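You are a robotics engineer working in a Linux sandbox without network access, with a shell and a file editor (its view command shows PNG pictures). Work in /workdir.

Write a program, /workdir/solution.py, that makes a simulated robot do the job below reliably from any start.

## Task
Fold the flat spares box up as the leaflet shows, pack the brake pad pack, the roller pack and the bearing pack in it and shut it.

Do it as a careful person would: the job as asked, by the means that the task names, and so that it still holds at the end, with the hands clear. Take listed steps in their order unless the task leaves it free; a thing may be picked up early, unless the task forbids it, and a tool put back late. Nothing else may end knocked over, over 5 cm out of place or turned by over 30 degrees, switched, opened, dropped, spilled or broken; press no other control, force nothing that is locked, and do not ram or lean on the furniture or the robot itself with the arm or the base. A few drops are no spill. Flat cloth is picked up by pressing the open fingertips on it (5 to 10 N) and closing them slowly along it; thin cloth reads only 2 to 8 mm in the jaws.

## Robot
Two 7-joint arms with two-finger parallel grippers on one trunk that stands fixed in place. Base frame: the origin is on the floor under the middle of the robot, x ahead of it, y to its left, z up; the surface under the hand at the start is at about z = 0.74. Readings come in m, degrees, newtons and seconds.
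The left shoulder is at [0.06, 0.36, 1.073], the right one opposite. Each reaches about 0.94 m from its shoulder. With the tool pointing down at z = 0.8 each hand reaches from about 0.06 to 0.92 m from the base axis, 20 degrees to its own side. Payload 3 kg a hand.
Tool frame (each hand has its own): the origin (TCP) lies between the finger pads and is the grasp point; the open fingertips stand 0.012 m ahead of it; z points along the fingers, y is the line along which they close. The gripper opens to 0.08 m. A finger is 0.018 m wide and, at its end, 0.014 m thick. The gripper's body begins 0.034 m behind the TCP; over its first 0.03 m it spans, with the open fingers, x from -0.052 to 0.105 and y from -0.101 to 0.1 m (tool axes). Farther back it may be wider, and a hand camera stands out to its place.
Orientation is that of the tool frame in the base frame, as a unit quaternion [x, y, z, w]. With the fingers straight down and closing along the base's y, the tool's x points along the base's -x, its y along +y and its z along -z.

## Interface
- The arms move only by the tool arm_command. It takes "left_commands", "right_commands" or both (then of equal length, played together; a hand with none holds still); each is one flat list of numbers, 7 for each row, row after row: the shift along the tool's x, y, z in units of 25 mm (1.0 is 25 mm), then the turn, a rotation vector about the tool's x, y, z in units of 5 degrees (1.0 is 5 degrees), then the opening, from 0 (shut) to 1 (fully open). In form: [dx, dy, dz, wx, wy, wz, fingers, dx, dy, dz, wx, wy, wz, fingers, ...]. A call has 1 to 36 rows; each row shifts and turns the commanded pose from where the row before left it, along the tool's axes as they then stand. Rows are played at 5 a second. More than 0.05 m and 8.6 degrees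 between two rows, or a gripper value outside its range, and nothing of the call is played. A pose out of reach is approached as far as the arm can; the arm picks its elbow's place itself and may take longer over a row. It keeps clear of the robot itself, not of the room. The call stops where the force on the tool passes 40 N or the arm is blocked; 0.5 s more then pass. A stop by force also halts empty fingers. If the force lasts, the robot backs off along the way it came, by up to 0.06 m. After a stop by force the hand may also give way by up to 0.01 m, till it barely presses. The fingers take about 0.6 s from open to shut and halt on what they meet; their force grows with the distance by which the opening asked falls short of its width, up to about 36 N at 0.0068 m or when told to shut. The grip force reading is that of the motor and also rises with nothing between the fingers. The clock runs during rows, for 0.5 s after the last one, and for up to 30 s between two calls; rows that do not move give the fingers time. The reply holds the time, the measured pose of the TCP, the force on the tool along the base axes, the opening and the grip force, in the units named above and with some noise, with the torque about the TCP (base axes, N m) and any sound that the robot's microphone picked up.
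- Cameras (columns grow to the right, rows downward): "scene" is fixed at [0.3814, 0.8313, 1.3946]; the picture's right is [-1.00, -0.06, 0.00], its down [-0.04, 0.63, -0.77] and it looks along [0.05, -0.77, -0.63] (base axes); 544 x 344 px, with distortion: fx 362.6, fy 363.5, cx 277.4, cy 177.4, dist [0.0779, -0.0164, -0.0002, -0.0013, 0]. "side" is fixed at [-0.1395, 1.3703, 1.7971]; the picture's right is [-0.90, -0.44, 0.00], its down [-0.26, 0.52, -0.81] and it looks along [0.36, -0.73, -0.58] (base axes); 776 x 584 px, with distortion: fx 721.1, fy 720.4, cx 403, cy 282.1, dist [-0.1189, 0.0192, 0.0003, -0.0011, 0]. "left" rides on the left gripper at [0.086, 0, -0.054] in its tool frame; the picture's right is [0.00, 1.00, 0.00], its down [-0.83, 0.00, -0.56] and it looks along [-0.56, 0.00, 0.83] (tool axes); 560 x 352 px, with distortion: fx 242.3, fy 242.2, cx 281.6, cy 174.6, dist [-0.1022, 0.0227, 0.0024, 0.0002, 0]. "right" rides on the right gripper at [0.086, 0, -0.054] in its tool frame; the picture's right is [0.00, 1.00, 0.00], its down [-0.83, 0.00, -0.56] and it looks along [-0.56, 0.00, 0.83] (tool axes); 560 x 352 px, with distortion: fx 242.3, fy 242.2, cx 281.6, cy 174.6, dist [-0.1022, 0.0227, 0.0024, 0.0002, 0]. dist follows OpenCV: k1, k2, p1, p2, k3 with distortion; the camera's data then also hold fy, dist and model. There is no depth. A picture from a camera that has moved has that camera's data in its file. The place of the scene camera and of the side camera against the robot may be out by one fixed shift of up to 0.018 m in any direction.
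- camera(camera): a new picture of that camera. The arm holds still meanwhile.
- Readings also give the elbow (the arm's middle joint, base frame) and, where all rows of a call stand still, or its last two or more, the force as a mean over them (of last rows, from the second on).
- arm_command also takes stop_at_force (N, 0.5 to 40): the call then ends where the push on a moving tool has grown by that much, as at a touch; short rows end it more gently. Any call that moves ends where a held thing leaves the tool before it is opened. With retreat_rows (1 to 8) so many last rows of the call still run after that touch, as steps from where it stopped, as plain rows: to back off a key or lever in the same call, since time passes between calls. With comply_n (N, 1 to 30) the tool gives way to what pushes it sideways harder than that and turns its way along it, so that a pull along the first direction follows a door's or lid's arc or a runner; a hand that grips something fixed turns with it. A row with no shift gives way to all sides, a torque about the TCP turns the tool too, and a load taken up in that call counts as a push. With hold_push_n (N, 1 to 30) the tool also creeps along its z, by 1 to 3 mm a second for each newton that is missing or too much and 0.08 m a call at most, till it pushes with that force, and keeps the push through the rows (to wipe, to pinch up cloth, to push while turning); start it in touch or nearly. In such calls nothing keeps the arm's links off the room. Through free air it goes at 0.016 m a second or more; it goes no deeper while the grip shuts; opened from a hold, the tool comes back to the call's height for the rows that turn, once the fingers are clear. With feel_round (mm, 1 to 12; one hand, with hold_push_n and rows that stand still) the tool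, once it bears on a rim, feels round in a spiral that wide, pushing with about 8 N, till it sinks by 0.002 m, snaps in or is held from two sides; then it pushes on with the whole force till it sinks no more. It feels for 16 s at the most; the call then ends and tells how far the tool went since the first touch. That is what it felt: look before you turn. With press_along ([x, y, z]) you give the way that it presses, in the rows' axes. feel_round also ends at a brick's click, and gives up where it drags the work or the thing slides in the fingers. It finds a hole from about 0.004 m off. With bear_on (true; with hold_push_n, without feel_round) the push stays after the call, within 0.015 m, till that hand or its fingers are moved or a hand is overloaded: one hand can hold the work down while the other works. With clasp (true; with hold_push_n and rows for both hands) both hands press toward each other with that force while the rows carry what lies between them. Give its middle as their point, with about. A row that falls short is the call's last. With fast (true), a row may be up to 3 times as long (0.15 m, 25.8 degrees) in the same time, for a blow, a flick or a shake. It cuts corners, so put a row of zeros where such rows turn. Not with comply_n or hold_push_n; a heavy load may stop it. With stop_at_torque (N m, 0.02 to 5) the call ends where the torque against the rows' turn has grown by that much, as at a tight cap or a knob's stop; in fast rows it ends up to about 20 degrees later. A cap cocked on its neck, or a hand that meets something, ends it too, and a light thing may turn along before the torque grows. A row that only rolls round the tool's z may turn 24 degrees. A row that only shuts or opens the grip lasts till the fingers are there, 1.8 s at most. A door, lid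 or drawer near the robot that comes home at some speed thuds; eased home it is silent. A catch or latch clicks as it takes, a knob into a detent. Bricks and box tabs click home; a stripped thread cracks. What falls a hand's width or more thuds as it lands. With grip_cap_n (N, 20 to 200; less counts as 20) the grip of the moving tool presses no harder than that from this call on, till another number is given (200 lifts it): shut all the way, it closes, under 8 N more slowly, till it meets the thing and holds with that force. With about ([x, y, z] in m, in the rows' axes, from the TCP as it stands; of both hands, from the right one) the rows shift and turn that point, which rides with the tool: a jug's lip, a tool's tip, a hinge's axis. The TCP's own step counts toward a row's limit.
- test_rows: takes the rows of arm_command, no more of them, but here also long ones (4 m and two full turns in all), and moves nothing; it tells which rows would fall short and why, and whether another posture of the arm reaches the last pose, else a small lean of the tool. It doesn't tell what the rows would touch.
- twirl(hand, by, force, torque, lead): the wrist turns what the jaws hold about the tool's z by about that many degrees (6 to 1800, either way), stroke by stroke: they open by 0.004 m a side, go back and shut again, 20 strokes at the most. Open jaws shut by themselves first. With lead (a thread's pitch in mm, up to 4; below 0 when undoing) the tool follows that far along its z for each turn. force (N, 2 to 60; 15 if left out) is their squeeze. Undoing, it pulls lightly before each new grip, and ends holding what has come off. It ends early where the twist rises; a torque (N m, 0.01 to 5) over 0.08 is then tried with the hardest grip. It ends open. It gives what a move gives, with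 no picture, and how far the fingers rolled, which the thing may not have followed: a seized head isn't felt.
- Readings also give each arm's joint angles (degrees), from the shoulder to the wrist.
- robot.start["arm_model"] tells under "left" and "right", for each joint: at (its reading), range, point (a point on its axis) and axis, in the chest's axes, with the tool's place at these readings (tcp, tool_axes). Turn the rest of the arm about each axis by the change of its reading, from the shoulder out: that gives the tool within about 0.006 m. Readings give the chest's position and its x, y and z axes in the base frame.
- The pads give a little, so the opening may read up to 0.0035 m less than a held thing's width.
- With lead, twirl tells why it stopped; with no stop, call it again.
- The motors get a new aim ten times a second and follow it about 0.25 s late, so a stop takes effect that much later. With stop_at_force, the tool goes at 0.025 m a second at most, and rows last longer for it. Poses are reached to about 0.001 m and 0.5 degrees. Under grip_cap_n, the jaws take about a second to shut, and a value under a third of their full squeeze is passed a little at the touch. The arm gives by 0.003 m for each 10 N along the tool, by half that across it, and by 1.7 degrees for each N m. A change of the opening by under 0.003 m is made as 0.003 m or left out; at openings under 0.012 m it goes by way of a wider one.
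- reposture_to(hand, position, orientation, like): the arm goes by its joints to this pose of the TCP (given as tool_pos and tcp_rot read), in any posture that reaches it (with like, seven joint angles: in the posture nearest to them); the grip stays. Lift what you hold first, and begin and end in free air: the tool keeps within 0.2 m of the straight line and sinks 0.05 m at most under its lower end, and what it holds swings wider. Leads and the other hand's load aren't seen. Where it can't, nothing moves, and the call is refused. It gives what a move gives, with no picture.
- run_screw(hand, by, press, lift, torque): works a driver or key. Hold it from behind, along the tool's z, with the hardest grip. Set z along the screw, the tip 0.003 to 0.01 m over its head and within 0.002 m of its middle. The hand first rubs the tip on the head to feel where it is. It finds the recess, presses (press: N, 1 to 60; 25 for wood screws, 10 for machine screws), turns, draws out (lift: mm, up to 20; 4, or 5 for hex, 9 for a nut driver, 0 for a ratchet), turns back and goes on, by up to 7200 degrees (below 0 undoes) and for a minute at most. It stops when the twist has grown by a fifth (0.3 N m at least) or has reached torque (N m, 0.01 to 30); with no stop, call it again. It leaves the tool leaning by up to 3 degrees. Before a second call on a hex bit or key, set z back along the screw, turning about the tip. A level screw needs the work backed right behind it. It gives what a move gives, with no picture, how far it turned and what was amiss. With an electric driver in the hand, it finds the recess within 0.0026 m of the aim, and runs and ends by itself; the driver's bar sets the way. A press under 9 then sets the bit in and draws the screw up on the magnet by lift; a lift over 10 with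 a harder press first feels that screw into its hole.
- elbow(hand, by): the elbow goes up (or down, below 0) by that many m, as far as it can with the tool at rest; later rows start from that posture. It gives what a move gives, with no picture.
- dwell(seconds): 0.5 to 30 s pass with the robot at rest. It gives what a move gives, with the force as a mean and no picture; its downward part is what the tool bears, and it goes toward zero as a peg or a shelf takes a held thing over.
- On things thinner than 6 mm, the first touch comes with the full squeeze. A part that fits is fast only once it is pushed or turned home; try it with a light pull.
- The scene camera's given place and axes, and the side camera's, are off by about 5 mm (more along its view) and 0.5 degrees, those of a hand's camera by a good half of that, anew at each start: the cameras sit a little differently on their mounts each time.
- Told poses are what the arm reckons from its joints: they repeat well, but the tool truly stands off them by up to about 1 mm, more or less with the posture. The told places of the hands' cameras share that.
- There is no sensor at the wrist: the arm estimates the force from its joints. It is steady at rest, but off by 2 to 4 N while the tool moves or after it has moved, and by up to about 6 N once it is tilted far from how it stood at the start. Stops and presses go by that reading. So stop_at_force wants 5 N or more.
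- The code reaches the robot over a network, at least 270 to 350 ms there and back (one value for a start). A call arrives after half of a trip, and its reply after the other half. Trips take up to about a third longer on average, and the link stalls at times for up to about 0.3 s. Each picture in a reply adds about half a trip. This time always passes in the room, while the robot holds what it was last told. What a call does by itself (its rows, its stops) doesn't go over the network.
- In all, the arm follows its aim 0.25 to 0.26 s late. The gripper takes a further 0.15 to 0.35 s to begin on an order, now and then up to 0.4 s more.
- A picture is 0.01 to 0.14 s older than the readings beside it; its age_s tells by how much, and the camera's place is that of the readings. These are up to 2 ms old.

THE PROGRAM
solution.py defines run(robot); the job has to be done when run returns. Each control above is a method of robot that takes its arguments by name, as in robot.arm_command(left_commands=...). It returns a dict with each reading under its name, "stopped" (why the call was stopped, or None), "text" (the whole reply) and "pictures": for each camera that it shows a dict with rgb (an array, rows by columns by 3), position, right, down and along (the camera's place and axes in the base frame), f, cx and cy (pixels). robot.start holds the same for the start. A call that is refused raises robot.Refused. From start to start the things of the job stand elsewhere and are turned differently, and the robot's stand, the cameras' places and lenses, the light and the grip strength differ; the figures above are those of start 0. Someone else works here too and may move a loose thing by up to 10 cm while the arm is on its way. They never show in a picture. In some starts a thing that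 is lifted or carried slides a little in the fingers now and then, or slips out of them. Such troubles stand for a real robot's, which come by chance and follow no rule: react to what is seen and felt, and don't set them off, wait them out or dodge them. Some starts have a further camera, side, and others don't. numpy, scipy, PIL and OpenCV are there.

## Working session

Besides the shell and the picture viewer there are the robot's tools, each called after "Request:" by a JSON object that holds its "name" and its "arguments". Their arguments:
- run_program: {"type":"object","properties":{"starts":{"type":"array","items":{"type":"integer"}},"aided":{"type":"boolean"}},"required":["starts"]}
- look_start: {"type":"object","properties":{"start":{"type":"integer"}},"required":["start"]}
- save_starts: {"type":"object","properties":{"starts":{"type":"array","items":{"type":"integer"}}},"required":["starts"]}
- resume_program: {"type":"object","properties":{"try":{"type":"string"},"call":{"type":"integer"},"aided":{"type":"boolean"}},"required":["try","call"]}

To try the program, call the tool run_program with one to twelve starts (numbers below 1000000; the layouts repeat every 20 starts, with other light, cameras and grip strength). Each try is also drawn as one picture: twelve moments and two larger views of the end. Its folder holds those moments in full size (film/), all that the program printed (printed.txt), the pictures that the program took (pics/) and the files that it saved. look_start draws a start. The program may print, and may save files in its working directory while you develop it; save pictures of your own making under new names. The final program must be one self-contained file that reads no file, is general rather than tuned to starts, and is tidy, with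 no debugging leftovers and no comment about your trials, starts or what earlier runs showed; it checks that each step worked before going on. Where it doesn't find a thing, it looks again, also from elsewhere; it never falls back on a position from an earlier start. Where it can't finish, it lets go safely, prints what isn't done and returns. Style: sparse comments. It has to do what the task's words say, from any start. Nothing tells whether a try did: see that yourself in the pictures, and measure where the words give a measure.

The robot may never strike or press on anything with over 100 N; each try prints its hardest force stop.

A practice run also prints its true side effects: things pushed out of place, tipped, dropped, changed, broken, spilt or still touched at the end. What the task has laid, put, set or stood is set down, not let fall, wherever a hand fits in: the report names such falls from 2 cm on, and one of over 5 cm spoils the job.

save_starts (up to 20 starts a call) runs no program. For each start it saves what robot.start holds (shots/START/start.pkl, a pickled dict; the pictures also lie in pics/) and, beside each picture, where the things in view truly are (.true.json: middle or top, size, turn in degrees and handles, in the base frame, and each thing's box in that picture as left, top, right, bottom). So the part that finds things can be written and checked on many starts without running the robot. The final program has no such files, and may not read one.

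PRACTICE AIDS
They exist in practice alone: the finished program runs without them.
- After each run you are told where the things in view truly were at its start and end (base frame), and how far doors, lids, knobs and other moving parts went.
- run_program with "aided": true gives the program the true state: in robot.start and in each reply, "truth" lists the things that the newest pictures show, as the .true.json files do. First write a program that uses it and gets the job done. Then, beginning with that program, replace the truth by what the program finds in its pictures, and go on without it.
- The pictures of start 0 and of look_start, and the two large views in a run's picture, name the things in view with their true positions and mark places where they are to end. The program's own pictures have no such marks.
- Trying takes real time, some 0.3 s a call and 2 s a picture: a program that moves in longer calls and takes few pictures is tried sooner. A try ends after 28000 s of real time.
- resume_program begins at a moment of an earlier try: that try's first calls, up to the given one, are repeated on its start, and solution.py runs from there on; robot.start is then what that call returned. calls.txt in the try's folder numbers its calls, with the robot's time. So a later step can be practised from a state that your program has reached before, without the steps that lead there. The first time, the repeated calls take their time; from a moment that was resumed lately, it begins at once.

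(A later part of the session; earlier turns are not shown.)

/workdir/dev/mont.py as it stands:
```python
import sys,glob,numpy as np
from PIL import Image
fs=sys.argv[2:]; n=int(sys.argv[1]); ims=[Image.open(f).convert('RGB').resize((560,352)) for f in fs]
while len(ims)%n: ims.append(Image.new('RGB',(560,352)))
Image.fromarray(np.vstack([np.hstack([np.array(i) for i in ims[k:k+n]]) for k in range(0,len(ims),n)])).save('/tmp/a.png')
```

Request:
{"name": "run_program", "arguments": {"starts": [131,132,133,134,135,136,137,138,139,144]}}

```text
start 131: the program ran to its end; ended at 973 s after 427 calls; force stops 0; side effects: none; picture: runs/099_start131/film.png
truly, at the start (base frame, m): flat spares box middle [0.538, 0.15, 0.741], turned -28.0 degrees; flat spares box inside top [0.539, 0.152, 0.743], turned -28.0 degrees; roller pack middle [0.652, -0.15, 0.75], turned -123.0 degrees; bearing pack middle [0.564, -0.179, 0.749], turned -94.0 degrees; flat spares box back wall middle [0.591, 0.25, 0.741], turned to -0.0 degrees (shut 90.0, open 0.0); flat spares box lid middle [0.641, 0.346, 0.741], turned to 0.0 degrees (shut 90.0, open 0.0); flat spares box left back ear middle [0.486, 0.305, 0.741], turned to 0.0 degrees (shut 90.0, open 0.0); flat spares box right back ear middle [0.695, 0.195, 0.741], turned to 0.0 degrees (shut 90.0, open 0.0); flat spares box left lid wing middle [0.547, 0.399, 0.741], turned to 0.0 degrees (shut 90.0, open 0.0); flat spares box left side middle [0.433, 0.205, 0.741], turned to 0.0 degrees (shut 90.0, open 0.0); flat spares box right lid wing middle [0.738, 0.299, 0.741], turned to 0.0 degrees (shut 90.0, open 0.0); flat spares box right side middle [0.643, 0.095, 0.741], turned to 0.0 degrees (shut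 90.0, open 0.0); flat spares box lid flap middle [0.689, 0.438, 0.741], turned to 0.0 degrees (shut 90.0, open 0.0); flat spares box front wall middle [0.485, 0.05, 0.741], turned to -0.0 degrees (shut 90.0, open 0.0); leaflet middle [0.89, 0.227, 0.873], turned -86.0 degrees; flat spares box left front ear middle [0.381, 0.105, 0.741], turned to -0.0 degrees (shut 90.0, open 0.0)
truly, at the end (base frame, m): flat spares box middle [0.531, 0.008, 0.741], turned 8.0 degrees; flat spares box inside top [0.531, 0.01, 0.743], turned 8.0 degrees; bearing pack middle [0.524, 0.054, 0.752], turned -82.0 degrees; flat spares box wall top middle [0.543, -0.075, 0.795], turned to 83.5 degrees (shut 90.0, open 0.0); flat spares box front wall middle [0.543, -0.078, 0.768], turned to 89.6 degrees (shut 90.0, open 0.0); flat spares box inner wall middle [0.542, -0.071, 0.769], turned to 96.8 degrees (shut 90.0, open 0.0); flat spares box lid flap middle [0.542, -0.067, 0.771], turned to 85.6 degrees (shut 90.0, open 0.0); flat spares box left front ear middle [0.481, -0.083, 0.768], turned to 89.6 degrees (shut 90.0, open 0.0); flat spares box right front ear middle [0.605, -0.066, 0.768], turned to 89.6 degrees (shut 90.0, open 0.0); flat spares box lid middle [0.53, 0.015, 0.794], turned to 92.9 degrees (shut 90.0, open 0.0); flat spares box left lid wing middle [0.444, -0.001, 0.773], turned to 90.1 degrees (shut 90.0, open 0.0); flat spares box right lid wing middle [0.617, 0.024, 0.773], turned to 89.0 degrees (shut 90.0, open 0.0); flat spares box left side middle [0.44, -0.005, 0.768], turned to 89.4 degrees (shut 90.0, open 0.0); flat spares box right side middle [0.622, 0.021, 0.768], turned to 89.4 degrees (shut 90.0, open 0.0); flat spares box back wall middle [0.518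, 0.095, 0.768], turned to 87.6 degrees (shut 90.0, open 0.0); flat spares box left back ear middle [0.457, 0.082, 0.768], turned to 89.6 degrees (shut 90.0, open 0.0)
truly, parts that move: flat spares box back wall turns from 90 (shut) to 0 (open) degrees: -0 at the start, -2 to 90.5 on the way, 87.6 at the end; flat spares box lid turns from 90 (shut) to 0 (open) degrees: 0 at the start, -1.1 to 93 on the way, 92.9 at the end; flat spares box left back ear turns from 90 (shut) to 0 (open) degrees: 0 at the start, -70.1 to 156.9 on the way, 89.6 at the end; flat spares box right back ear turns from 90 (shut) to 0 (open) degrees: 0 at the start, -61.9 to 157.1 on the way, 89.7 at the end; flat spares box left lid wing turns from 90 (shut) to 0 (open) degrees: 0 at the start, 0 to 152.5 on the way, 90.1 at the end; flat spares box left side turns from 90 (shut) to 0 (open) degrees: 0 at the start, 0 to 158.3 on the way, 89.4 at the end; flat spares box right lid wing turns from 90 (shut) to 0 (open) degrees: 0 at the start, 0 to 150.4 on the way, 89 at the end; flat spares box right side turns from 90 (shut) to 0 (open) degrees: 0 at the start, 0 to 156 on the way, 89.4 at the end
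Not done yet: slide the blank within reach of both hands.
The box is folded, packed and shut.

start 132: the program ran to its end; ended at 1022 s after 488 calls; force stops 3, the hardest at 40 N; side effects: none; picture: runs/099_start132/film.png
truly, at the start (base frame, m): flat spares box middle [0.414, 0.205, 0.741], turned 11.0 degrees; brake pad pack middle [0.306, -0.018, 0.75], turned -65.0 degrees; flat spares box inside top [0.414, 0.206, 0.743], turned 11.0 degrees; roller pack middle [0.348, -0.141, 0.75], turned 43.0 degrees; bearing pack middle [0.459, -0.094, 0.749], turned -122.0 degrees; leaflet middle [0.714, 0.253, 0.873], turned -92.0 degrees; flat spares box right back ear middle [0.508, 0.338, 0.741], turned to 0.0 degrees (shut 90.0, open 0.0); flat spares box right lid wing middle [0.477, 0.446, 0.741], turned to 0.0 degrees (shut 90.0, open 0.0); flat spares box right side middle [0.53, 0.227, 0.741], turned to 0.0 degrees (shut 90.0, open 0.0); flat spares box back wall middle [0.392, 0.316, 0.741], turned to -0.0 degrees (shut 90.0, open 0.0); flat spares box lid middle [0.372, 0.422, 0.741], turned to 0.0 degrees (shut 90.0, open 0.0); flat spares box right front ear middle [0.552, 0.117, 0.741], turned to -0.0 degrees (shut 90.0, open 0.0); flat spares box lid flap middle [0.352, 0.523, 0.741], turned to 0.0 degrees (shut 90.0, open 0.0); flat spares box left back ear middle [0.277, 0.292, 0.741], turned to 0.0 degrees (shut 90.0, open 0.0); flat spares box left lid wing middle [0.265, 0.404, 0.741], turned to 0.0 degrees (shut 90.0, open 0.0); flat spares box front wall middle [0.436, 0.093, 0.741], turned to -0.0 degrees (shut 90.0, open 0.0)
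truly, at the end (base frame, m): flat spares box middle [0.479, 0.008, 0.741], turned 8.0 degrees; brake pad pack middle [0.509, -0.014, 0.753], turned -82.0 degrees; flat spares box inside top [0.479, 0.009, 0.743], turned 8.0 degrees; roller pack middle [0.438, -0.015, 0.753], turned 9.0 degrees; bearing pack middle [0.471, 0.053, 0.752], turned -81.0 degrees; flat spares box wall top middle [0.491, -0.075, 0.795], turned to 90.3 degrees (shut 90.0, open 0.0); flat spares box front wall middle [0.492, -0.078, 0.768], turned to 89.5 degrees (shut 90.0, open 0.0); flat spares box inner wall middle [0.491, -0.072, 0.768], turned to 90.2 degrees (shut 90.0, open 0.0); flat spares box lid flap middle [0.49, -0.067, 0.769], turned to 85.1 degrees (shut 90.0, open 0.0); flat spares box left front ear middle [0.43, -0.084, 0.768], turned to 89.6 degrees (shut 90.0, open 0.0); flat spares box right front ear middle [0.553, -0.066, 0.768], turned to 89.6 degrees (shut 90.0, open 0.0); flat spares box lid middle [0.478, 0.015, 0.793], turned to 93.4 degrees (shut 90.0, open 0.0); flat spares box left lid wing middle [0.393, -0.001, 0.772], turned to 90.3 degrees (shut 90.0, open 0.0); flat spares box right lid wing middle [0.565, 0.024, 0.772], turned to 89.4 degrees (shut 90.0, open 0.0); flat spares box left side middle [0.389, -0.006, 0.768], turned to 89.6 degrees (shut 90.0, open 0.0); flat spares box right side middle [0.57, 0.021, 0.768], turned to 89.6 degrees (shut 90.0, open 0.0)
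truly, parts that move: flat spares box right back ear turns from 90 (shut) to 0 (open) degrees: 0 at the start, -61.2 to 160.3 on the way, 89.5 at the end; flat spares box right lid wing turns from 90 (shut) to 0 (open) degrees: 0 at the start, 0 to 151.2 on the way, 89.4 at the end; flat spares box right side turns from 90 (shut) to 0 (open) degrees: 0 at the start, 0 to 156.2 on the way, 89.6 at the end; flat spares box back wall turns from 90 (shut) to 0 (open) degrees: -0 at the start, -1.1 to 90.5 on the way, 87.7 at the end; flat spares box lid turns from 90 (shut) to 0 (open) degrees: 0 at the start, -1.1 to 93.4 on the way, 93.4 at the end; flat spares box right front ear turns from 90 (shut) to 0 (open) degrees: -0 at the start, -63.1 to 138.2 on the way, 89.6 at the end; flat spares box lid flap turns from 90 (shut) to 0 (open) degrees: 0 at the start, -0.1 to 112.6 on the way, 85.1 at the end; flat spares box left back ear turns from 90 (shut) to 0 (open) degrees: 0 at the start, -66.2 to 158.7 on the way, 89.5 at the end
Not done yet: slide the blank within reach of both hands (stopped in row 8 (left hand): the force on the tool passed its limit at 40 N (the readings are from after the stop); the commanded pose is now the measured one).
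Not done yet: slide the blank within reach of both hands (stopped in row 6 (left hand): the force on the tool passed its limit at 40 N (the readings are from after the stop); the commanded pose is now the measured one).
Not done yet: slide the blank within reach of both hands (stopped in row 14 (left hand): the force on the tool passed its limit at 40 N (the readings are from after the stop); the commanded pose is now the measured one).
The box is folded, packed and shut.

start 133: the program ran to its end; ended at 1054 s after 477 calls; force stops 3, the hardest at 40 N; side effects: none; picture: runs/099_start133/film.png
truly, at the start (base frame, m): flat spares box middle [0.402, 0.223, 0.741], turned 4.0 degrees; brake pad pack middle [0.291, -0.12, 0.75], turned -78.0 degrees; flat spares box inside top [0.402, 0.224, 0.743], turned 4.0 degrees; roller pack middle [0.446, -0.044, 0.75], turned -167.0 degrees; bearing pack middle [0.475, -0.149, 0.749], turned -132.0 degrees; flat spares box right back ear middle [0.512, 0.343, 0.741], turned to 0.0 degrees (shut 90.0, open 0.0); flat spares box right side middle [0.52, 0.231, 0.741], turned to 0.0 degrees (shut 90.0, open 0.0); leaflet middle [0.749, 0.195, 0.873], turned -99.0 degrees; flat spares box back wall middle [0.394, 0.336, 0.741], turned to -0.0 degrees (shut 90.0, open 0.0); flat spares box right lid wing middle [0.494, 0.454, 0.741], turned to 0.0 degrees (shut 90.0, open 0.0); flat spares box right front ear middle [0.527, 0.119, 0.741], turned to -0.0 degrees (shut 90.0, open 0.0); flat spares box lid middle [0.387, 0.444, 0.741], turned to 0.0 degrees (shut 90.0, open 0.0); flat spares box front wall middle [0.41, 0.11, 0.741], turned to -0.0 degrees (shut 90.0, open 0.0); flat spares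 box left back ear middle [0.277, 0.327, 0.741], turned to 0.0 degrees (shut 90.0, open 0.0); flat spares box inner wall middle [0.414, 0.051, 0.741], turned to -0.0 degrees (shut 90.0, open 0.0); flat spares box wall top middle [0.412, 0.08, 0.741], turned to -0.0 degrees (shut 90.0, open 0.0)
truly, at the end (base frame, m): flat spares box middle [0.48, 0.012, 0.741], turned 8.0 degrees; brake pad pack middle [0.512, -0.01, 0.753], turned -81.0 degrees; flat spares box inside top [0.48, 0.014, 0.743], turned 8.0 degrees; roller pack middle [0.441, -0.01, 0.753], turned -171.0 degrees; bearing pack middle [0.476, 0.06, 0.752], turned -81.0 degrees; flat spares box wall top middle [0.492, -0.071, 0.795], turned to 90.1 degrees (shut 90.0, open 0.0); flat spares box front wall middle [0.492, -0.074, 0.768], turned to 89.5 degrees (shut 90.0, open 0.0); flat spares box inner wall middle [0.491, -0.068, 0.768], turned to 90.3 degrees (shut 90.0, open 0.0); flat spares box lid flap middle [0.491, -0.063, 0.77], turned to 85.5 degrees (shut 90.0, open 0.0); flat spares box left front ear middle [0.43, -0.08, 0.768], turned to 89.6 degrees (shut 90.0, open 0.0); flat spares box right front ear middle [0.554, -0.062, 0.768], turned to 89.6 degrees (shut 90.0, open 0.0); flat spares box lid middle [0.479, 0.019, 0.793], turned to 93.1 degrees (shut 90.0, open 0.0); flat spares box left lid wing middle [0.394, 0.003, 0.773], turned to 90.8 degrees (shut 90.0, open 0.0); flat spares box right lid wing middle [0.566, 0.028, 0.773], turned to 88.5 degrees (shut 90.0, open 0.0); flat spares box left side middle [0.389, -0.001, 0.768], turned to 89.6 degrees (shut 90.0, open 0.0); flat spares box right side middle [0.571, 0.025, 0.768], turned to 89.6 degrees (shut 90.0, open 0.0)
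truly, parts that move: flat spares box right back ear turns from 90 (shut) to 0 (open) degrees: 0 at the start, -60.5 to 156.7 on the way, 89.5 at the end; flat spares box right side turns from 90 (shut) to 0 (open) degrees: 0 at the start, 0 to 156.1 on the way, 89.6 at the end; flat spares box back wall turns from 90 (shut) to 0 (open) degrees: -0 at the start, -0.3 to 90.5 on the way, 87.6 at the end; flat spares box right lid wing turns from 90 (shut) to 0 (open) degrees: 0 at the start, 0 to 150.1 on the way, 88.5 at the end; flat spares box right front ear turns from 90 (shut) to 0 (open) degrees: -0 at the start, -62.8 to 138 on the way, 89.6 at the end; flat spares box lid turns from 90 (shut) to 0 (open) degrees: 0 at the start, -1.1 to 93.1 on the way, 93.1 at the end; flat spares box front wall turns from 90 (shut) to 0 (open) degrees: -0 at the start, -0.1 to 91.2 on the way, 89.5 at the end; flat spares box left back ear turns from 90 (shut) to 0 (open) degrees: 0 at the start, -70.8 to 160.6 on the way, 89.5 at the end
Not done yet: slide the blank within reach of both hands (stopped in row 4 (left hand): the force on the tool passed its limit at 40 N (the readings are from after the stop); the commanded pose is now the measured one).
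Not done yet: slide the blank within reach of both hands (stopped in row 8 (left hand): the force on the tool passed its limit at 40 N (the readings are from after the stop); the commanded pose is now the measured one).
Not done yet: slide the blank within reach of both hands (stopped in row 5 (left hand): the force on the tool passed its limit at 40 N (the readings are from after the stop); the commanded pose is now the measured one).
The box is folded, packed and shut.

start 134: the program ran to its end; ended at 1049 s after 484 calls; force stops 3, the hardest at 40 N; side effects: none; picture: runs/099_start134/film.png
truly, at the start (base frame, m): flat spares box middle [0.435, 0.184, 0.741], turned 8.0 degrees; brake pad pack middle [0.504, -0.212, 0.75], turned 2.0 degrees; flat spares box inside top [0.435, 0.186, 0.743], turned 8.0 degrees; roller pack middle [0.432, -0.12, 0.75], turned 87.0 degrees; bearing pack middle [0.597, -0.23, 0.749], turned -26.0 degrees; flat spares box right side middle [0.552, 0.201, 0.741], turned to 0.0 degrees (shut 90.0, open 0.0); flat spares box right back ear middle [0.536, 0.312, 0.741], turned to 0.0 degrees (shut 90.0, open 0.0); flat spares box back wall middle [0.419, 0.296, 0.741], turned to -0.0 degrees (shut 90.0, open 0.0); flat spares box right front ear middle [0.568, 0.09, 0.741], turned to -0.0 degrees (shut 90.0, open 0.0); flat spares box front wall middle [0.452, 0.072, 0.741], turned to -0.0 degrees (shut 90.0, open 0.0); flat spares box wall top middle [0.456, 0.042, 0.741], turned to -0.0 degrees (shut 90.0, open 0.0); leaflet middle [0.795, 0.275, 0.873], turned -81.0 degrees; flat spares box right lid wing middle [0.51, 0.422, 0.741], turned to 0.0 degrees (shut 90.0, open 0.0); flat spares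 box left side middle [0.318, 0.167, 0.741], turned to -0.0 degrees (shut 90.0, open 0.0); flat spares box inner wall middle [0.46, 0.013, 0.741], turned to -0.0 degrees (shut 90.0, open 0.0); flat spares box lid middle [0.404, 0.403, 0.741], turned to -0.0 degrees (shut 90.0, open 0.0)
truly, at the end (base frame, m): flat spares box middle [0.482, 0.007, 0.741], turned 8.0 degrees; flat spares box wall top middle [0.494, -0.076, 0.795], turned to 90.1 degrees (shut 90.0, open 0.0); flat spares box front wall middle [0.495, -0.079, 0.768], turned to 89.5 degrees (shut 90.0, open 0.0); flat spares box inner wall middle [0.494, -0.072, 0.768], turned to 90.3 degrees (shut 90.0, open 0.0); flat spares box lid flap middle [0.493, -0.068, 0.77], turned to 85.4 degrees (shut 90.0, open 0.0); flat spares box right front ear middle [0.556, -0.067, 0.768], turned to 89.6 degrees (shut 90.0, open 0.0); flat spares box left front ear middle [0.432, -0.085, 0.768], turned to 89.6 degrees (shut 90.0, open 0.0); flat spares box lid middle [0.481, 0.014, 0.793], turned to 93.1 degrees (shut 90.0, open 0.0); flat spares box right lid wing middle [0.568, 0.024, 0.773], turned to 89.3 degrees (shut 90.0, open 0.0); flat spares box left lid wing middle [0.396, -0.002, 0.773], turned to 90.3 degrees (shut 90.0, open 0.0); flat spares box right side middle [0.573, 0.02, 0.768], turned to 89.4 degrees (shut 90.0, open 0.0); flat spares box left side middle [0.391, -0.006, 0.768], turned to 89.4 degrees (shut 90.0, open 0.0); flat spares box back wall middle [0.469, 0.094, 0.768], turned to 87.6 degrees (shut 90.0, open 0.0); flat spares box right back ear middle [0.532, 0.099, 0.768], turned to 89.5 degrees (shut 90.0, open 0.0); flat spares box left back ear middle [0.408, 0.081, 0.768],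 turned to 89.5 degrees (shut 90.0, open 0.0); leaflet middle [0.795, 0.275, 0.873], turned -81.0 degrees
truly, parts that move: flat spares box right side turns from 90 (shut) to 0 (open) degrees: 0 at the start, 0 to 156.1 on the way, 89.4 at the end; flat spares box right back ear turns from 90 (shut) to 0 (open) degrees: 0 at the start, -61.3 to 158.1 on the way, 89.5 at the end; flat spares box back wall turns from 90 (shut) to 0 (open) degrees: -0 at the start, -2.5 to 90.5 on the way, 87.6 at the end; flat spares box right front ear turns from 90 (shut) to 0 (open) degrees: -0 at the start, -63.1 to 139.2 on the way, 89.6 at the end; flat spares box front wall turns from 90 (shut) to 0 (open) degrees: -0 at the start, -0.3 to 91.2 on the way, 89.5 at the end; flat spares box wall top turns from 90 (shut) to 0 (open) degrees: -0 at the start, -1.1 to 91.6 on the way, 90.1 at the end; flat spares box right lid wing turns from 90 (shut) to 0 (open) degrees: 0 at the start, 0 to 151.4 on the way, 89.3 at the end; flat spares box left side turns from 90 (shut) to 0 (open) degrees: -0 at the start, -0 to 158.2 on the way, 89.4 at the end
Not done yet: slide the blank within reach of both hands (stopped in row 12 (left hand): the force on the tool passed its limit at 40 N (the readings are from after the stop); the commanded pose is now the measured one).
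Not done yet: slide the blank within reach of both hands (stopped in row 8 (left hand): the force on the tool passed its limit at 40 N (the readings are from after the stop); the commanded pose is now the measured one).
Not done yet: fold in the back ears (stopped in row 13 (right hand): the force on the tool passed its limit at 40 N (the readings are from after the stop); the commanded pose is now the measured one).
Not done yet: fold up the front wall.
The box is folded, packed and shut.

start 135: the program ran to its end; ended at 951 s after 417 calls; force stops 0; side effects: none; picture: runs/099_start135/film.png
truly, at the start (base frame, m): flat spares box middle [0.442, 0.039, 0.741], turned 9.0 degrees; brake pad pack middle [0.362, -0.223, 0.75], turned 39.0 degrees; flat spares box inside top [0.442, 0.04, 0.743], turned 9.0 degrees; roller pack middle [0.494, -0.35, 0.75], turned 38.0 degrees; bearing pack middle [0.524, -0.194, 0.749], turned 177.0 degrees; flat spares box left side middle [0.325, 0.02, 0.741], turned to 0.0 degrees (shut 90.0, open 0.0); flat spares box back wall middle [0.424, 0.151, 0.741], turned to -0.0 degrees (shut 90.0, open 0.0); flat spares box front wall middle [0.46, -0.073, 0.741], turned to -0.0 degrees (shut 90.0, open 0.0); flat spares box left back ear middle [0.307, 0.131, 0.741], turned to 0.0 degrees (shut 90.0, open 0.0); flat spares box left front ear middle [0.344, -0.091, 0.741], turned to -0.0 degrees (shut 90.0, open 0.0); flat spares box wall top middle [0.465, -0.103, 0.741], turned to -0.0 degrees (shut 90.0, open 0.0); flat spares box right side middle [0.559, 0.058, 0.741], turned to 0.0 degrees (shut 90.0, open 0.0); flat spares box inner wall middle [0.47, -0.132, 0.741], turned to -0.0 degrees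 (shut 90.0, open 0.0); flat spares box right back ear middle [0.54, 0.169, 0.741], turned to 0.0 degrees (shut 90.0, open 0.0); flat spares box right front ear middle [0.577, -0.053, 0.741], turned to -0.0 degrees (shut 90.0, open 0.0); flat spares box lid middle [0.406, 0.257, 0.741], turned to 0.0 degrees (shut 90.0, open 0.0)
truly, at the end (base frame, m): flat spares box middle [0.479, 0.011, 0.741], turned 8.0 degrees; brake pad pack middle [0.51, -0.01, 0.753], turned 98.0 degrees; flat spares box inside top [0.479, 0.013, 0.743], turned 8.0 degrees; roller pack middle [0.443, -0.009, 0.753], turned 8.0 degrees; bearing pack middle [0.473, 0.059, 0.752], turned -172.0 degrees; flat spares box wall top middle [0.491, -0.072, 0.795], turned to 89.8 degrees (shut 90.0, open 0.0); flat spares box front wall middle [0.492, -0.075, 0.768], turned to 89.5 degrees (shut 90.0, open 0.0); flat spares box lid flap middle [0.49, -0.064, 0.771], turned to 85.5 degrees (shut 90.0, open 0.0); flat spares box inner wall middle [0.491, -0.068, 0.768], turned to 90.7 degrees (shut 90.0, open 0.0); flat spares box right front ear middle [0.553, -0.063, 0.768], turned to 89.6 degrees (shut 90.0, open 0.0); flat spares box left front ear middle [0.429, -0.08, 0.768], turned to 89.6 degrees (shut 90.0, open 0.0); flat spares box lid middle [0.478, 0.018, 0.794], turned to 92.9 degrees (shut 90.0, open 0.0); flat spares box right lid wing middle [0.565, 0.027, 0.773], turned to 89.1 degrees (shut 90.0, open 0.0); flat spares box left lid wing middle [0.393, 0.003, 0.773], turned to 90.4 degrees (shut 90.0, open 0.0); flat spares box right side middle [0.57, 0.024, 0.768], turned to 89.6 degrees (shut 90.0, open 0.0); flat spares box left side middle [0.388, -0.002, 0.768], turned to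 89.6 degrees (shut 90.0, open 0.0)
truly, parts that move: flat spares box left side turns from 90 (shut) to 0 (open) degrees: 0 at the start, 0 to 158.1 on the way, 89.6 at the end; flat spares box back wall turns from 90 (shut) to 0 (open) degrees: -0 at the start, -0.2 to 90.5 on the way, 87.6 at the end; flat spares box front wall turns from 90 (shut) to 0 (open) degrees: -0 at the start, -0 to 91.2 on the way, 89.5 at the end; flat spares box left back ear turns from 90 (shut) to 0 (open) degrees: 0 at the start, -69.2 to 156.8 on the way, 89.5 at the end; flat spares box left front ear turns from 90 (shut) to 0 (open) degrees: -0 at the start, -69.3 to 140.2 on the way, 89.6 at the end; flat spares box wall top turns from 90 (shut) to 0 (open) degrees: -0 at the start, -0.2 to 93.7 on the way, 89.8 at the end; flat spares box right side turns from 90 (shut) to 0 (open) degrees: 0 at the start, 0 to 156.2 on the way, 89.6 at the end; flat spares box inner wall turns from 90 (shut) to 0 (open) degrees: -0 at the start, -0.8 to 120.3 on the way, 90.7 at the end
The box is folded, packed and shut.

start 136: the program ran to its end; ended at 1009 s after 471 calls; force stops 0; side effects: none; picture: runs/099_start136/film.png
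truly, at the start (base frame, m): flat spares box middle [0.562, 0.112, 0.741], turned -7.0 degrees; brake pad pack middle [0.419, -0.108, 0.75], turned -49.0 degrees; flat spares box inside top [0.562, 0.113, 0.743], turned -7.0 degrees; roller pack middle [0.365, -0.242, 0.75], turned -103.0 degrees; bearing pack middle [0.595, -0.128, 0.749], turned 16.0 degrees; leaflet middle [0.827, 0.175, 0.873], turned -92.0 degrees; flat spares box right back ear middle [0.693, 0.209, 0.741], turned to 0.0 degrees (shut 90.0, open 0.0); flat spares box back wall middle [0.576, 0.224, 0.741], turned to -0.0 degrees (shut 90.0, open 0.0); flat spares box right lid wing middle [0.697, 0.321, 0.741], turned to 0.0 degrees (shut 90.0, open 0.0); flat spares box right side middle [0.679, 0.097, 0.741], turned to 0.0 degrees (shut 90.0, open 0.0); flat spares box lid middle [0.589, 0.331, 0.741], turned to 0.0 degrees (shut 90.0, open 0.0); flat spares box left back ear middle [0.459, 0.238, 0.741], turned to 0.0 degrees (shut 90.0, open 0.0); flat spares box left lid wing middle [0.483, 0.348, 0.741], turned to 0.0 degrees (shut 90.0, open 0.0); flat spares box inner wall middle [0.54, -0.059, 0.741], turned to -0.0 degrees (shut 90.0, open 0.0); flat spares box left side middle [0.444, 0.127, 0.741], turned to 0.0 degrees (shut 90.0, open 0.0); flat spares box lid flap middle [0.602, 0.434, 0.741], turned to 0.0 degrees (shut 90.0, open 0.0)
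truly, at the end (base frame, m): flat spares box middle [0.482, 0.009, 0.741], turned 8.0 degrees; brake pad pack middle [0.511, -0.01, 0.753], turned -82.0 degrees; flat spares box inside top [0.482, 0.011, 0.743], turned 8.0 degrees; roller pack middle [0.444, -0.013, 0.753], turned -172.0 degrees; bearing pack middle [0.474, 0.057, 0.752], turned 8.0 degrees; flat spares box wall top middle [0.494, -0.073, 0.795], turned to 90.5 degrees (shut 90.0, open 0.0); flat spares box front wall middle [0.495, -0.077, 0.768], turned to 89.5 degrees (shut 90.0, open 0.0); flat spares box inner wall middle [0.494, -0.07, 0.768], turned to 89.9 degrees (shut 90.0, open 0.0); flat spares box lid flap middle [0.493, -0.066, 0.771], turned to 85.6 degrees (shut 90.0, open 0.0); flat spares box left front ear middle [0.433, -0.082, 0.768], turned to 89.6 degrees (shut 90.0, open 0.0); flat spares box right front ear middle [0.556, -0.064, 0.768], turned to 89.6 degrees (shut 90.0, open 0.0); flat spares box lid middle [0.481, 0.016, 0.794], turned to 93.0 degrees (shut 90.0, open 0.0); flat spares box left lid wing middle [0.396, 0.001, 0.773], turned to 89.9 degrees (shut 90.0, open 0.0); flat spares box right lid wing middle [0.568, 0.026, 0.773], turned to 89.0 degrees (shut 90.0, open 0.0); flat spares box left side middle [0.392, -0.004, 0.768], turned to 89.5 degrees (shut 90.0, open 0.0); flat spares box right side middle [0.573, 0.022, 0.768], turned to 89.5 degrees (shut 90.0, open 0.0)
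truly, parts that move: flat spares box right back ear turns from 90 (shut) to 0 (open) degrees: 0 at the start, -61.5 to 157.9 on the way, 89.5 at the end; flat spares box back wall turns from 90 (shut) to 0 (open) degrees: -0 at the start, -1.5 to 90.5 on the way, 87.6 at the end; flat spares box right lid wing turns from 90 (shut) to 0 (open) degrees: 0 at the start, 0 to 150.9 on the way, 89 at the end; flat spares box right side turns from 90 (shut) to 0 (open) degrees: 0 at the start, 0 to 155.7 on the way, 89.5 at the end; flat spares box lid turns from 90 (shut) to 0 (open) degrees: 0 at the start, -1.1 to 93.1 on the way, 93 at the end; flat spares box left back ear turns from 90 (shut) to 0 (open) degrees: 0 at the start, -66.2 to 157.5 on the way, 89.5 at the end; flat spares box left lid wing turns from 90 (shut) to 0 (open) degrees: 0 at the start, 0 to 152.5 on the way, 89.9 at the end; flat spares box inner wall turns from 90 (shut) to 0 (open) degrees: -0 at the start, -0.9 to 120.2 on the way, 89.9 at the end
Not done yet: slide the blank within reach of both hands.
Not done yet: fold up the near side wall.
Not done yet: pack the roller pack (the roller pack is not in the fingers).
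The box is folded, packed and shut.

start 137: the program ran to its end; ended at 953 s after 425 calls; force stops 0; side effects: none; picture: runs/099_start137/film.png
truly, at the start (base frame, m): flat spares box middle [0.474, 0.135, 0.741], turned 18.0 degrees; brake pad pack middle [0.646, -0.157, 0.75], turned 177.0 degrees; flat spares box inside top [0.473, 0.136, 0.743], turned 18.0 degrees; roller pack middle [0.632, -0.271, 0.75], turned -142.0 degrees; bearing pack middle [0.676, -0.081, 0.749], turned -84.0 degrees; flat spares box right side middle [0.586, 0.171, 0.741], turned to 0.0 degrees (shut 90.0, open 0.0); flat spares box right back ear middle [0.551, 0.278, 0.741], turned to 0.0 degrees (shut 90.0, open 0.0); flat spares box right front ear middle [0.621, 0.064, 0.741], turned to -0.0 degrees (shut 90.0, open 0.0); leaflet middle [0.851, 0.181, 0.873], turned -80.0 degrees; flat spares box back wall middle [0.439, 0.242, 0.741], turned to -0.0 degrees (shut 90.0, open 0.0); flat spares box right lid wing middle [0.507, 0.382, 0.741], turned to 0.0 degrees (shut 90.0, open 0.0); flat spares box front wall middle [0.509, 0.027, 0.741], turned to -0.0 degrees (shut 90.0, open 0.0); flat spares box wall top middle [0.518, -0.001, 0.741], turned to -0.0 degrees (shut 90.0, open 0.0); flat spares box lid middle [0.406, 0.345, 0.741], turned to -0.0 degrees (shut 90.0, open 0.0); flat spares box inner wall middle [0.527, -0.029, 0.741], turned to -0.0 degrees (shut 90.0, open 0.0); flat spares box left side middle [0.362, 0.098, 0.741], turned to 0.0 degrees (shut 90.0, open 0.0)
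truly, at the end (base frame, m): flat spares box middle [0.484, 0.011, 0.741], turned 8.0 degrees; brake pad pack middle [0.516, -0.012, 0.753], turned -83.0 degrees; flat spares box inside top [0.483, 0.013, 0.743], turned 8.0 degrees; roller pack middle [0.446, -0.011, 0.753], turned -173.0 degrees; bearing pack middle [0.479, 0.058, 0.752], turned -82.0 degrees; flat spares box wall top middle [0.495, -0.072, 0.795], turned to 89.8 degrees (shut 90.0, open 0.0); flat spares box front wall middle [0.496, -0.075, 0.768], turned to 89.5 degrees (shut 90.0, open 0.0); flat spares box lid flap middle [0.494, -0.064, 0.772], turned to 85.9 degrees (shut 90.0, open 0.0); flat spares box inner wall middle [0.495, -0.069, 0.768], turned to 90.6 degrees (shut 90.0, open 0.0); flat spares box left front ear middle [0.433, -0.08, 0.768], turned to 89.6 degrees (shut 90.0, open 0.0); flat spares box right front ear middle [0.557, -0.063, 0.768], turned to 89.6 degrees (shut 90.0, open 0.0); flat spares box lid middle [0.483, 0.018, 0.794], turned to 92.7 degrees (shut 90.0, open 0.0); flat spares box left lid wing middle [0.397, 0.003, 0.773], turned to 90.3 degrees (shut 90.0, open 0.0); flat spares box right lid wing middle [0.569, 0.027, 0.773], turned to 89.8 degrees (shut 90.0, open 0.0); flat spares box left side middle [0.393, -0.002, 0.768], turned to 89.4 degrees (shut 90.0, open 0.0); flat spares box right side middle [0.575, 0.023, 0.768], turned to 89.4 degrees (shut 90.0, open 0.0)
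truly, parts that move: flat spares box right side turns from 90 (shut) to 0 (open) degrees: 0 at the start, 0 to 156.6 on the way, 89.4 at the end; flat spares box right back ear turns from 90 (shut) to 0 (open) degrees: 0 at the start, -62.8 to 157.9 on the way, 89.6 at the end; flat spares box right front ear turns from 90 (shut) to 0 (open) degrees: -0 at the start, -64.5 to 139.5 on the way, 89.6 at the end; flat spares box back wall turns from 90 (shut) to 0 (open) degrees: -0 at the start, -1.6 to 90.5 on the way, 87.6 at the end; flat spares box right lid wing turns from 90 (shut) to 0 (open) degrees: 0 at the start, 0 to 152.4 on the way, 89.8 at the end; flat spares box front wall turns from 90 (shut) to 0 (open) degrees: -0 at the start, -0.1 to 91.2 on the way, 89.5 at the end; flat spares box wall top turns from 90 (shut) to 0 (open) degrees: -0 at the start, -1.1 to 89.9 on the way, 89.8 at the end; flat spares box lid turns from 90 (shut) to 0 (open) degrees: -0 at the start, -1.2 to 92.7 on the way, 92.7 at the end
Not done yet: move the brake pad pack out of the way (a finger met something beside the brake pad pack).
The box is folded, packed and shut.

start 138: the program ran to its end; ended at 971 s after 444 calls; force stops 1, the hardest at 40 N; side effects: none; picture: runs/099_start138/film.png
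truly, at the start (base frame, m): flat spares box middle [0.482, 0.086, 0.741], turned -1.0 degrees; brake pad pack middle [0.347, -0.121, 0.75], turned 165.0 degrees; flat spares box inside top [0.482, 0.087, 0.743], turned -1.0 degrees; roller pack middle [0.425, -0.21, 0.75], turned 160.0 degrees; bearing pack middle [0.293, -0.207, 0.749], turned -84.0 degrees; flat spares box inner wall middle [0.478, -0.087, 0.741], turned to 0.0 degrees (shut 90.0, open 0.0); flat spares box left side middle [0.364, 0.088, 0.741], turned to 0.0 degrees (shut 90.0, open 0.0); flat spares box left front ear middle [0.362, -0.024, 0.741], turned to 0.0 degrees (shut 90.0, open 0.0); flat spares box front wall middle [0.48, -0.028, 0.741], turned to 0.0 degrees (shut 90.0, open 0.0); flat spares box wall top middle [0.479, -0.057, 0.741], turned to 0.0 degrees (shut 90.0, open 0.0); flat spares box left back ear middle [0.367, 0.201, 0.742], turned to 0.0 degrees (shut 90.0, open 0.0); flat spares box back wall middle [0.485, 0.199, 0.741], turned to -0.0 degrees (shut 90.0, open 0.0); flat spares box right side middle [0.6, 0.083, 0.742], turned to 0.0 degrees (shut 90.0, open 0.0); flat spares box right front ear middle [0.598, -0.029, 0.741], turned to 0.0 degrees (shut 90.0, open 0.0); flat spares box right back ear middle [0.603, 0.196, 0.742], turned to 0.0 degrees (shut 90.0, open 0.0); flat spares box left lid wing middle [0.38, 0.313, 0.741], turned to 0.0 degrees (shut 90.0, open 0.0)
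truly, at the end (base frame, m): flat spares box middle [0.48, 0.01, 0.741], turned 8.0 degrees; brake pad pack middle [0.512, -0.012, 0.753], turned -81.0 degrees; flat spares box inside top [0.48, 0.011, 0.743], turned 8.0 degrees; roller pack middle [0.442, -0.012, 0.753], turned 7.0 degrees; bearing pack middle [0.474, 0.057, 0.752], turned -81.0 degrees; flat spares box wall top middle [0.493, -0.073, 0.794], turned to 91.3 degrees (shut 90.0, open 0.0); flat spares box front wall middle [0.493, -0.076, 0.768], turned to 89.5 degrees (shut 90.0, open 0.0); flat spares box inner wall middle [0.492, -0.07, 0.768], turned to 89.1 degrees (shut 90.0, open 0.0); flat spares box lid flap middle [0.491, -0.065, 0.77], turned to 85.2 degrees (shut 90.0, open 0.0); flat spares box right front ear middle [0.554, -0.064, 0.768], turned to 89.6 degrees (shut 90.0, open 0.0); flat spares box left front ear middle [0.431, -0.082, 0.768], turned to 89.6 degrees (shut 90.0, open 0.0); flat spares box lid middle [0.479, 0.017, 0.793], turned to 93.3 degrees (shut 90.0, open 0.0); flat spares box right lid wing middle [0.566, 0.027, 0.772], turned to 89.4 degrees (shut 90.0, open 0.0); flat spares box left lid wing middle [0.394, 0.001, 0.772], turned to 90.6 degrees (shut 90.0, open 0.0); flat spares box right side middle [0.571, 0.023, 0.768], turned to 89.5 degrees (shut 90.0, open 0.0); flat spares box left side middle [0.39, -0.004, 0.768], turned to 89.5 degrees (shut 90.0, open 0.0)
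truly, parts that move: flat spares box inner wall turns from 90 (shut) to 0 (open) degrees: 0 at the start, -0.7 to 117.4 on the way, 89.1 at the end; flat spares box left side turns from 90 (shut) to 0 (open) degrees: 0 at the start, 0 to 158.6 on the way, 89.5 at the end; flat spares box left front ear turns from 90 (shut) to 0 (open) degrees: 0 at the start, -70.9 to 138.7 on the way, 89.6 at the end; flat spares box front wall turns from 90 (shut) to 0 (open) degrees: 0 at the start, 0 to 91 on the way, 89.5 at the end; flat spares box wall top turns from 90 (shut) to 0 (open) degrees: 0 at the start, -1 to 92.8 on the way, 91.3 at the end; flat spares box left back ear turns from 90 (shut) to 0 (open) degrees: 0 at the start, -70.9 to 158 on the way, 89.5 at the end; flat spares box back wall turns from 90 (shut) to 0 (open) degrees: -0 at the start, -0.2 to 90.5 on the way, 87.7 at the end; flat spares box right side turns from 90 (shut) to 0 (open) degrees: 0 at the start, 0 to 156.3 on the way, 89.5 at the end
Not done yet: fold up the front wall (stopped in row 9 (left hand): the force on the tool passed its limit at 40 N (the readings are from after the stop); the commanded pose is now the measured one).
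The box is folded, packed and shut.

start 139: the program ran to its end; ended at 1009 s after 457 calls; force stops 0; side effects: none; picture: runs/099_start139/film.png
truly, at the start (base frame, m): flat spares box middle [0.398, 0.117, 0.741], turned -20.0 degrees; brake pad pack middle [0.326, -0.133, 0.75], turned 146.0 degrees; flat spares box inside top [0.399, 0.119, 0.743], turned -20.0 degrees; roller pack middle [0.535, -0.197, 0.75], turned 93.0 degrees; bearing pack middle [0.61, 0.044, 0.749], turned 178.0 degrees; flat spares box right lid wing middle [0.577, 0.291, 0.741], turned to 0.0 degrees (shut 90.0, open 0.0); flat spares box right back ear middle [0.548, 0.182, 0.741], turned to 0.0 degrees (shut 90.0, open 0.0); leaflet middle [0.779, 0.248, 0.873], turned -90.0 degrees; flat spares box lid middle [0.474, 0.325, 0.741], turned to 0.0 degrees (shut 90.0, open 0.0); flat spares box back wall middle [0.437, 0.224, 0.741], turned to -0.0 degrees (shut 90.0, open 0.0); flat spares box lid flap middle [0.51, 0.422, 0.741], turned to 0.0 degrees (shut 90.0, open 0.0); flat spares box right side middle [0.509, 0.077, 0.741], turned to 0.0 degrees (shut 90.0, open 0.0); flat spares box left lid wing middle [0.374, 0.365, 0.741], turned to 0.0 degrees (shut 90.0, open 0.0); flat spares box left back ear middle [0.326, 0.264, 0.741], turned to 0.0 degrees (shut 90.0, open 0.0); flat spares box left side middle [0.287, 0.158, 0.741], turned to 0.0 degrees (shut 90.0, open 0.0); flat spares box right front ear middle [0.47, -0.029, 0.741], turned to -0.0 degrees (shut 90.0, open 0.0)
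truly, at the end (base frame, m): flat spares box middle [0.481, 0.009, 0.741], turned 8.0 degrees; brake pad pack middle [0.511, -0.013, 0.753], turned 98.0 degrees; flat spares box inside top [0.48, 0.011, 0.743], turned 8.0 degrees; roller pack middle [0.441, -0.013, 0.753], turned 7.0 degrees; bearing pack middle [0.476, 0.057, 0.752], turned -172.0 degrees; flat spares box wall top middle [0.492, -0.074, 0.795], turned to 90.3 degrees (shut 90.0, open 0.0); flat spares box front wall middle [0.493, -0.077, 0.768], turned to 89.5 degrees (shut 90.0, open 0.0); flat spares box inner wall middle [0.492, -0.07, 0.768], turned to 90.0 degrees (shut 90.0, open 0.0); flat spares box lid flap middle [0.491, -0.066, 0.77], turned to 85.3 degrees (shut 90.0, open 0.0); flat spares box left front ear middle [0.43, -0.082, 0.768], turned to 89.6 degrees (shut 90.0, open 0.0); flat spares box right front ear middle [0.554, -0.065, 0.768], turned to 89.6 degrees (shut 90.0, open 0.0); flat spares box lid middle [0.48, 0.016, 0.793], turned to 93.3 degrees (shut 90.0, open 0.0); flat spares box left lid wing middle [0.394, 0.001, 0.772], turned to 90.0 degrees (shut 90.0, open 0.0); flat spares box right lid wing middle [0.567, 0.025, 0.772], turned to 88.9 degrees (shut 90.0, open 0.0); flat spares box left side middle [0.39, -0.004, 0.768], turned to 89.5 degrees (shut 90.0, open 0.0); flat spares box right side middle [0.572, 0.022, 0.768], turned to 89.5 degrees (shut 90.0, open 0.0)
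truly, parts that move: flat spares box right lid wing turns from 90 (shut) to 0 (open) degrees: 0 at the start, 0 to 150.8 on the way, 88.9 at the end; flat spares box right back ear turns from 90 (shut) to 0 (open) degrees: 0 at the start, -61.6 to 157 on the way, 89.5 at the end; flat spares box lid turns from 90 (shut) to 0 (open) degrees: 0 at the start, -1.1 to 93.4 on the way, 93.3 at the end; flat spares box back wall turns from 90 (shut) to 0 (open) degrees: -0 at the start, -0.4 to 90.5 on the way, 87.7 at the end; flat spares box lid flap turns from 90 (shut) to 0 (open) degrees: 0 at the start, -0.1 to 111.8 on the way, 85.3 at the end; flat spares box right side turns from 90 (shut) to 0 (open) degrees: 0 at the start, 0 to 156.4 on the way, 89.5 at the end; flat spares box left lid wing turns from 90 (shut) to 0 (open) degrees: 0 at the start, 0 to 152.6 on the way, 90 at the end; flat spares box left back ear turns from 90 (shut) to 0 (open) degrees: 0 at the start, -68.1 to 156.7 on the way, 89.5 at the end
Not done yet: pack the brake pad pack (the brake pad pack is not in the fingers).
The box is folded, packed and shut.

start 144: the program ran to its end; ended at 953 s after 420 calls; force stops 0; side effects: none; picture: runs/099_start144/film.png
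truly, at the start (base frame, m): flat spares box middle [0.491, 0.104, 0.741], turned -5.0 degrees; brake pad pack middle [0.353, -0.164, 0.75], turned 145.0 degrees; flat spares box inside top [0.491, 0.106, 0.743], turned -5.0 degrees; roller pack middle [0.375, -0.283, 0.75], turned -162.0 degrees; bearing pack middle [0.473, -0.189, 0.749], turned -166.0 degrees; flat spares box right side middle [0.608, 0.094, 0.741], turned to 0.0 degrees (shut 90.0, open 0.0); leaflet middle [0.776, 0.161, 0.873], turned -98.0 degrees; flat spares box back wall middle [0.501, 0.217, 0.741], turned to -0.0 degrees (shut 90.0, open 0.0); flat spares box right back ear middle [0.618, 0.206, 0.741], turned to 0.0 degrees (shut 90.0, open 0.0); flat spares box front wall middle [0.48, -0.008, 0.741], turned to -0.0 degrees (shut 90.0, open 0.0); flat spares box right front ear middle [0.598, -0.018, 0.741], turned to -0.0 degrees (shut 90.0, open 0.0); flat spares box wall top middle [0.478, -0.038, 0.741], turned to -0.0 degrees (shut 90.0, open 0.0); flat spares box left side middle [0.373, 0.115, 0.741], turned to 0.0 degrees (shut 90.0, open 0.0); flat spares box inner wall middle [0.475, -0.067, 0.741], turned to -0.0 degrees (shut 90.0, open 0.0); flat spares box left back ear middle [0.383, 0.227, 0.741], turned to 0.0 degrees (shut 90.0, open 0.0); flat spares box lid middle [0.511, 0.325, 0.741], turned to 0.0 degrees (shut 90.0, open 0.0)
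truly, at the end (base frame, m): flat spares box middle [0.48, 0.011, 0.741], turned 8.0 degrees; brake pad pack middle [0.51, -0.009, 0.753], turned 99.0 degrees; flat spares box inside top [0.48, 0.013, 0.743], turned 8.0 degrees; roller pack middle [0.441, -0.011, 0.753], turned -171.0 degrees; bearing pack middle [0.473, 0.059, 0.752], turned -175.0 degrees; flat spares box wall top middle [0.492, -0.072, 0.795], turned to 90.4 degrees (shut 90.0, open 0.0); flat spares box front wall middle [0.492, -0.075, 0.768], turned to 89.5 degrees (shut 90.0, open 0.0); flat spares box inner wall middle [0.491, -0.069, 0.768], turned to 90.1 degrees (shut 90.0, open 0.0); flat spares box lid flap middle [0.491, -0.064, 0.769], turned to 85.0 degrees (shut 90.0, open 0.0); flat spares box left front ear middle [0.43, -0.081, 0.768], turned to 89.6 degrees (shut 90.0, open 0.0); flat spares box right front ear middle [0.554, -0.063, 0.768], turned to 89.6 degrees (shut 90.0, open 0.0); flat spares box lid middle [0.479, 0.018, 0.793], turned to 93.4 degrees (shut 90.0, open 0.0); flat spares box left lid wing middle [0.393, 0.002, 0.772], turned to 90.3 degrees (shut 90.0, open 0.0); flat spares box right lid wing middle [0.565, 0.027, 0.772], turned to 89.9 degrees (shut 90.0, open 0.0); flat spares box left side middle [0.389, -0.002, 0.768], turned to 89.6 degrees (shut 90.0, open 0.0); flat spares box right side middle [0.571, 0.024, 0.768], turned to 89.5 degrees (shut 90.0, open 0.0)
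truly, parts that move: flat spares box right side turns from 90 (shut) to 0 (open) degrees: 0 at the start, 0 to 156.7 on the way, 89.5 at the end; flat spares box back wall turns from 90 (shut) to 0 (open) degrees: -0 at the start, -0.2 to 90.5 on the way, 87.7 at the end; flat spares box right back ear turns from 90 (shut) to 0 (open) degrees: 0 at the start, -61.9 to 156.2 on the way, 89.5 at the end; flat spares box front wall turns from 90 (shut) to 0 (open) degrees: -0 at the start, -0.1 to 91.2 on the way, 89.5 at the end; flat spares box right front ear turns from 90 (shut) to 0 (open) degrees: -0 at the start, -64.8 to 140 on the way, 89.6 at the end; flat spares box wall top turns from 90 (shut) to 0 (open) degrees: -0 at the start, -0.2 to 93.1 on the way, 90.4 at the end; flat spares box left side turns from 90 (shut) to 0 (open) degrees: 0 at the start, 0 to 158.1 on the way, 89.6 at the end; flat spares box inner wall turns from 90 (shut) to 0 (open) degrees: -0 at the start, -1 to 120.4 on the way, 90.1 at the end
The box is folded, packed and shut.
```

```bash
cd /workdir && grep -n "log(\|show(" solution.py; a=$(ls runs/099_start131/pics/*_right.png | sort -V | tail -4 | head -1); b=$(ls runs/099_start134/pics/*_right.png | sort -V | tail -4 | head -1); c=$(ls runs/099_start131/pics/*_right.png | sort -V | tail -1); d=$(ls runs/099_start134/pics/*_right.png | sort -V | tail -1); python3 dev/mont.py 2 $a $b $c $d; tail -22 runs/099_start131/calls.txt | tr '\n' ';'; echo; tail -14 runs/097_start126/calls.txt | tr '\n' ';'
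```

```text
261:        self.log = np.log(self.rgb + 12)
406 914.2 s arm_command;407 914.5 s camera;408 918.7 s arm_command;409 922.8 s arm_command;410 924.8 s arm_command;411 926.9 s arm_command;412 929.8 s arm_command;413 938.7 s dwell;414 942.1 s arm_command;415 948.0 s dwell;416 950.2 s arm_command;417 950.5 s camera;418 951.1 s camera;419 957.7 s arm_command;420 960.1 s arm_command;421 961.7 s arm_command;422 963.0 s arm_command;423 967.9 s dwell;424 969.7 s arm_command;425 971.4 s arm_command;426 971.7 s camera;427 972.3 s camera;
414 927.4 s arm_command;415 933.2 s dwell;416 936.0 s arm_command;417 936.3 s camera;418 936.8 s camera;419 944.6 s arm_command;420 947.1 s arm_command;421 948.5 s arm_command;422 949.8 s arm_command;423 954.6 s dwell;424 956.3 s arm_command;425 958.7 s arm_command;426 959.1 s camera;427 959.5 s camera;
```

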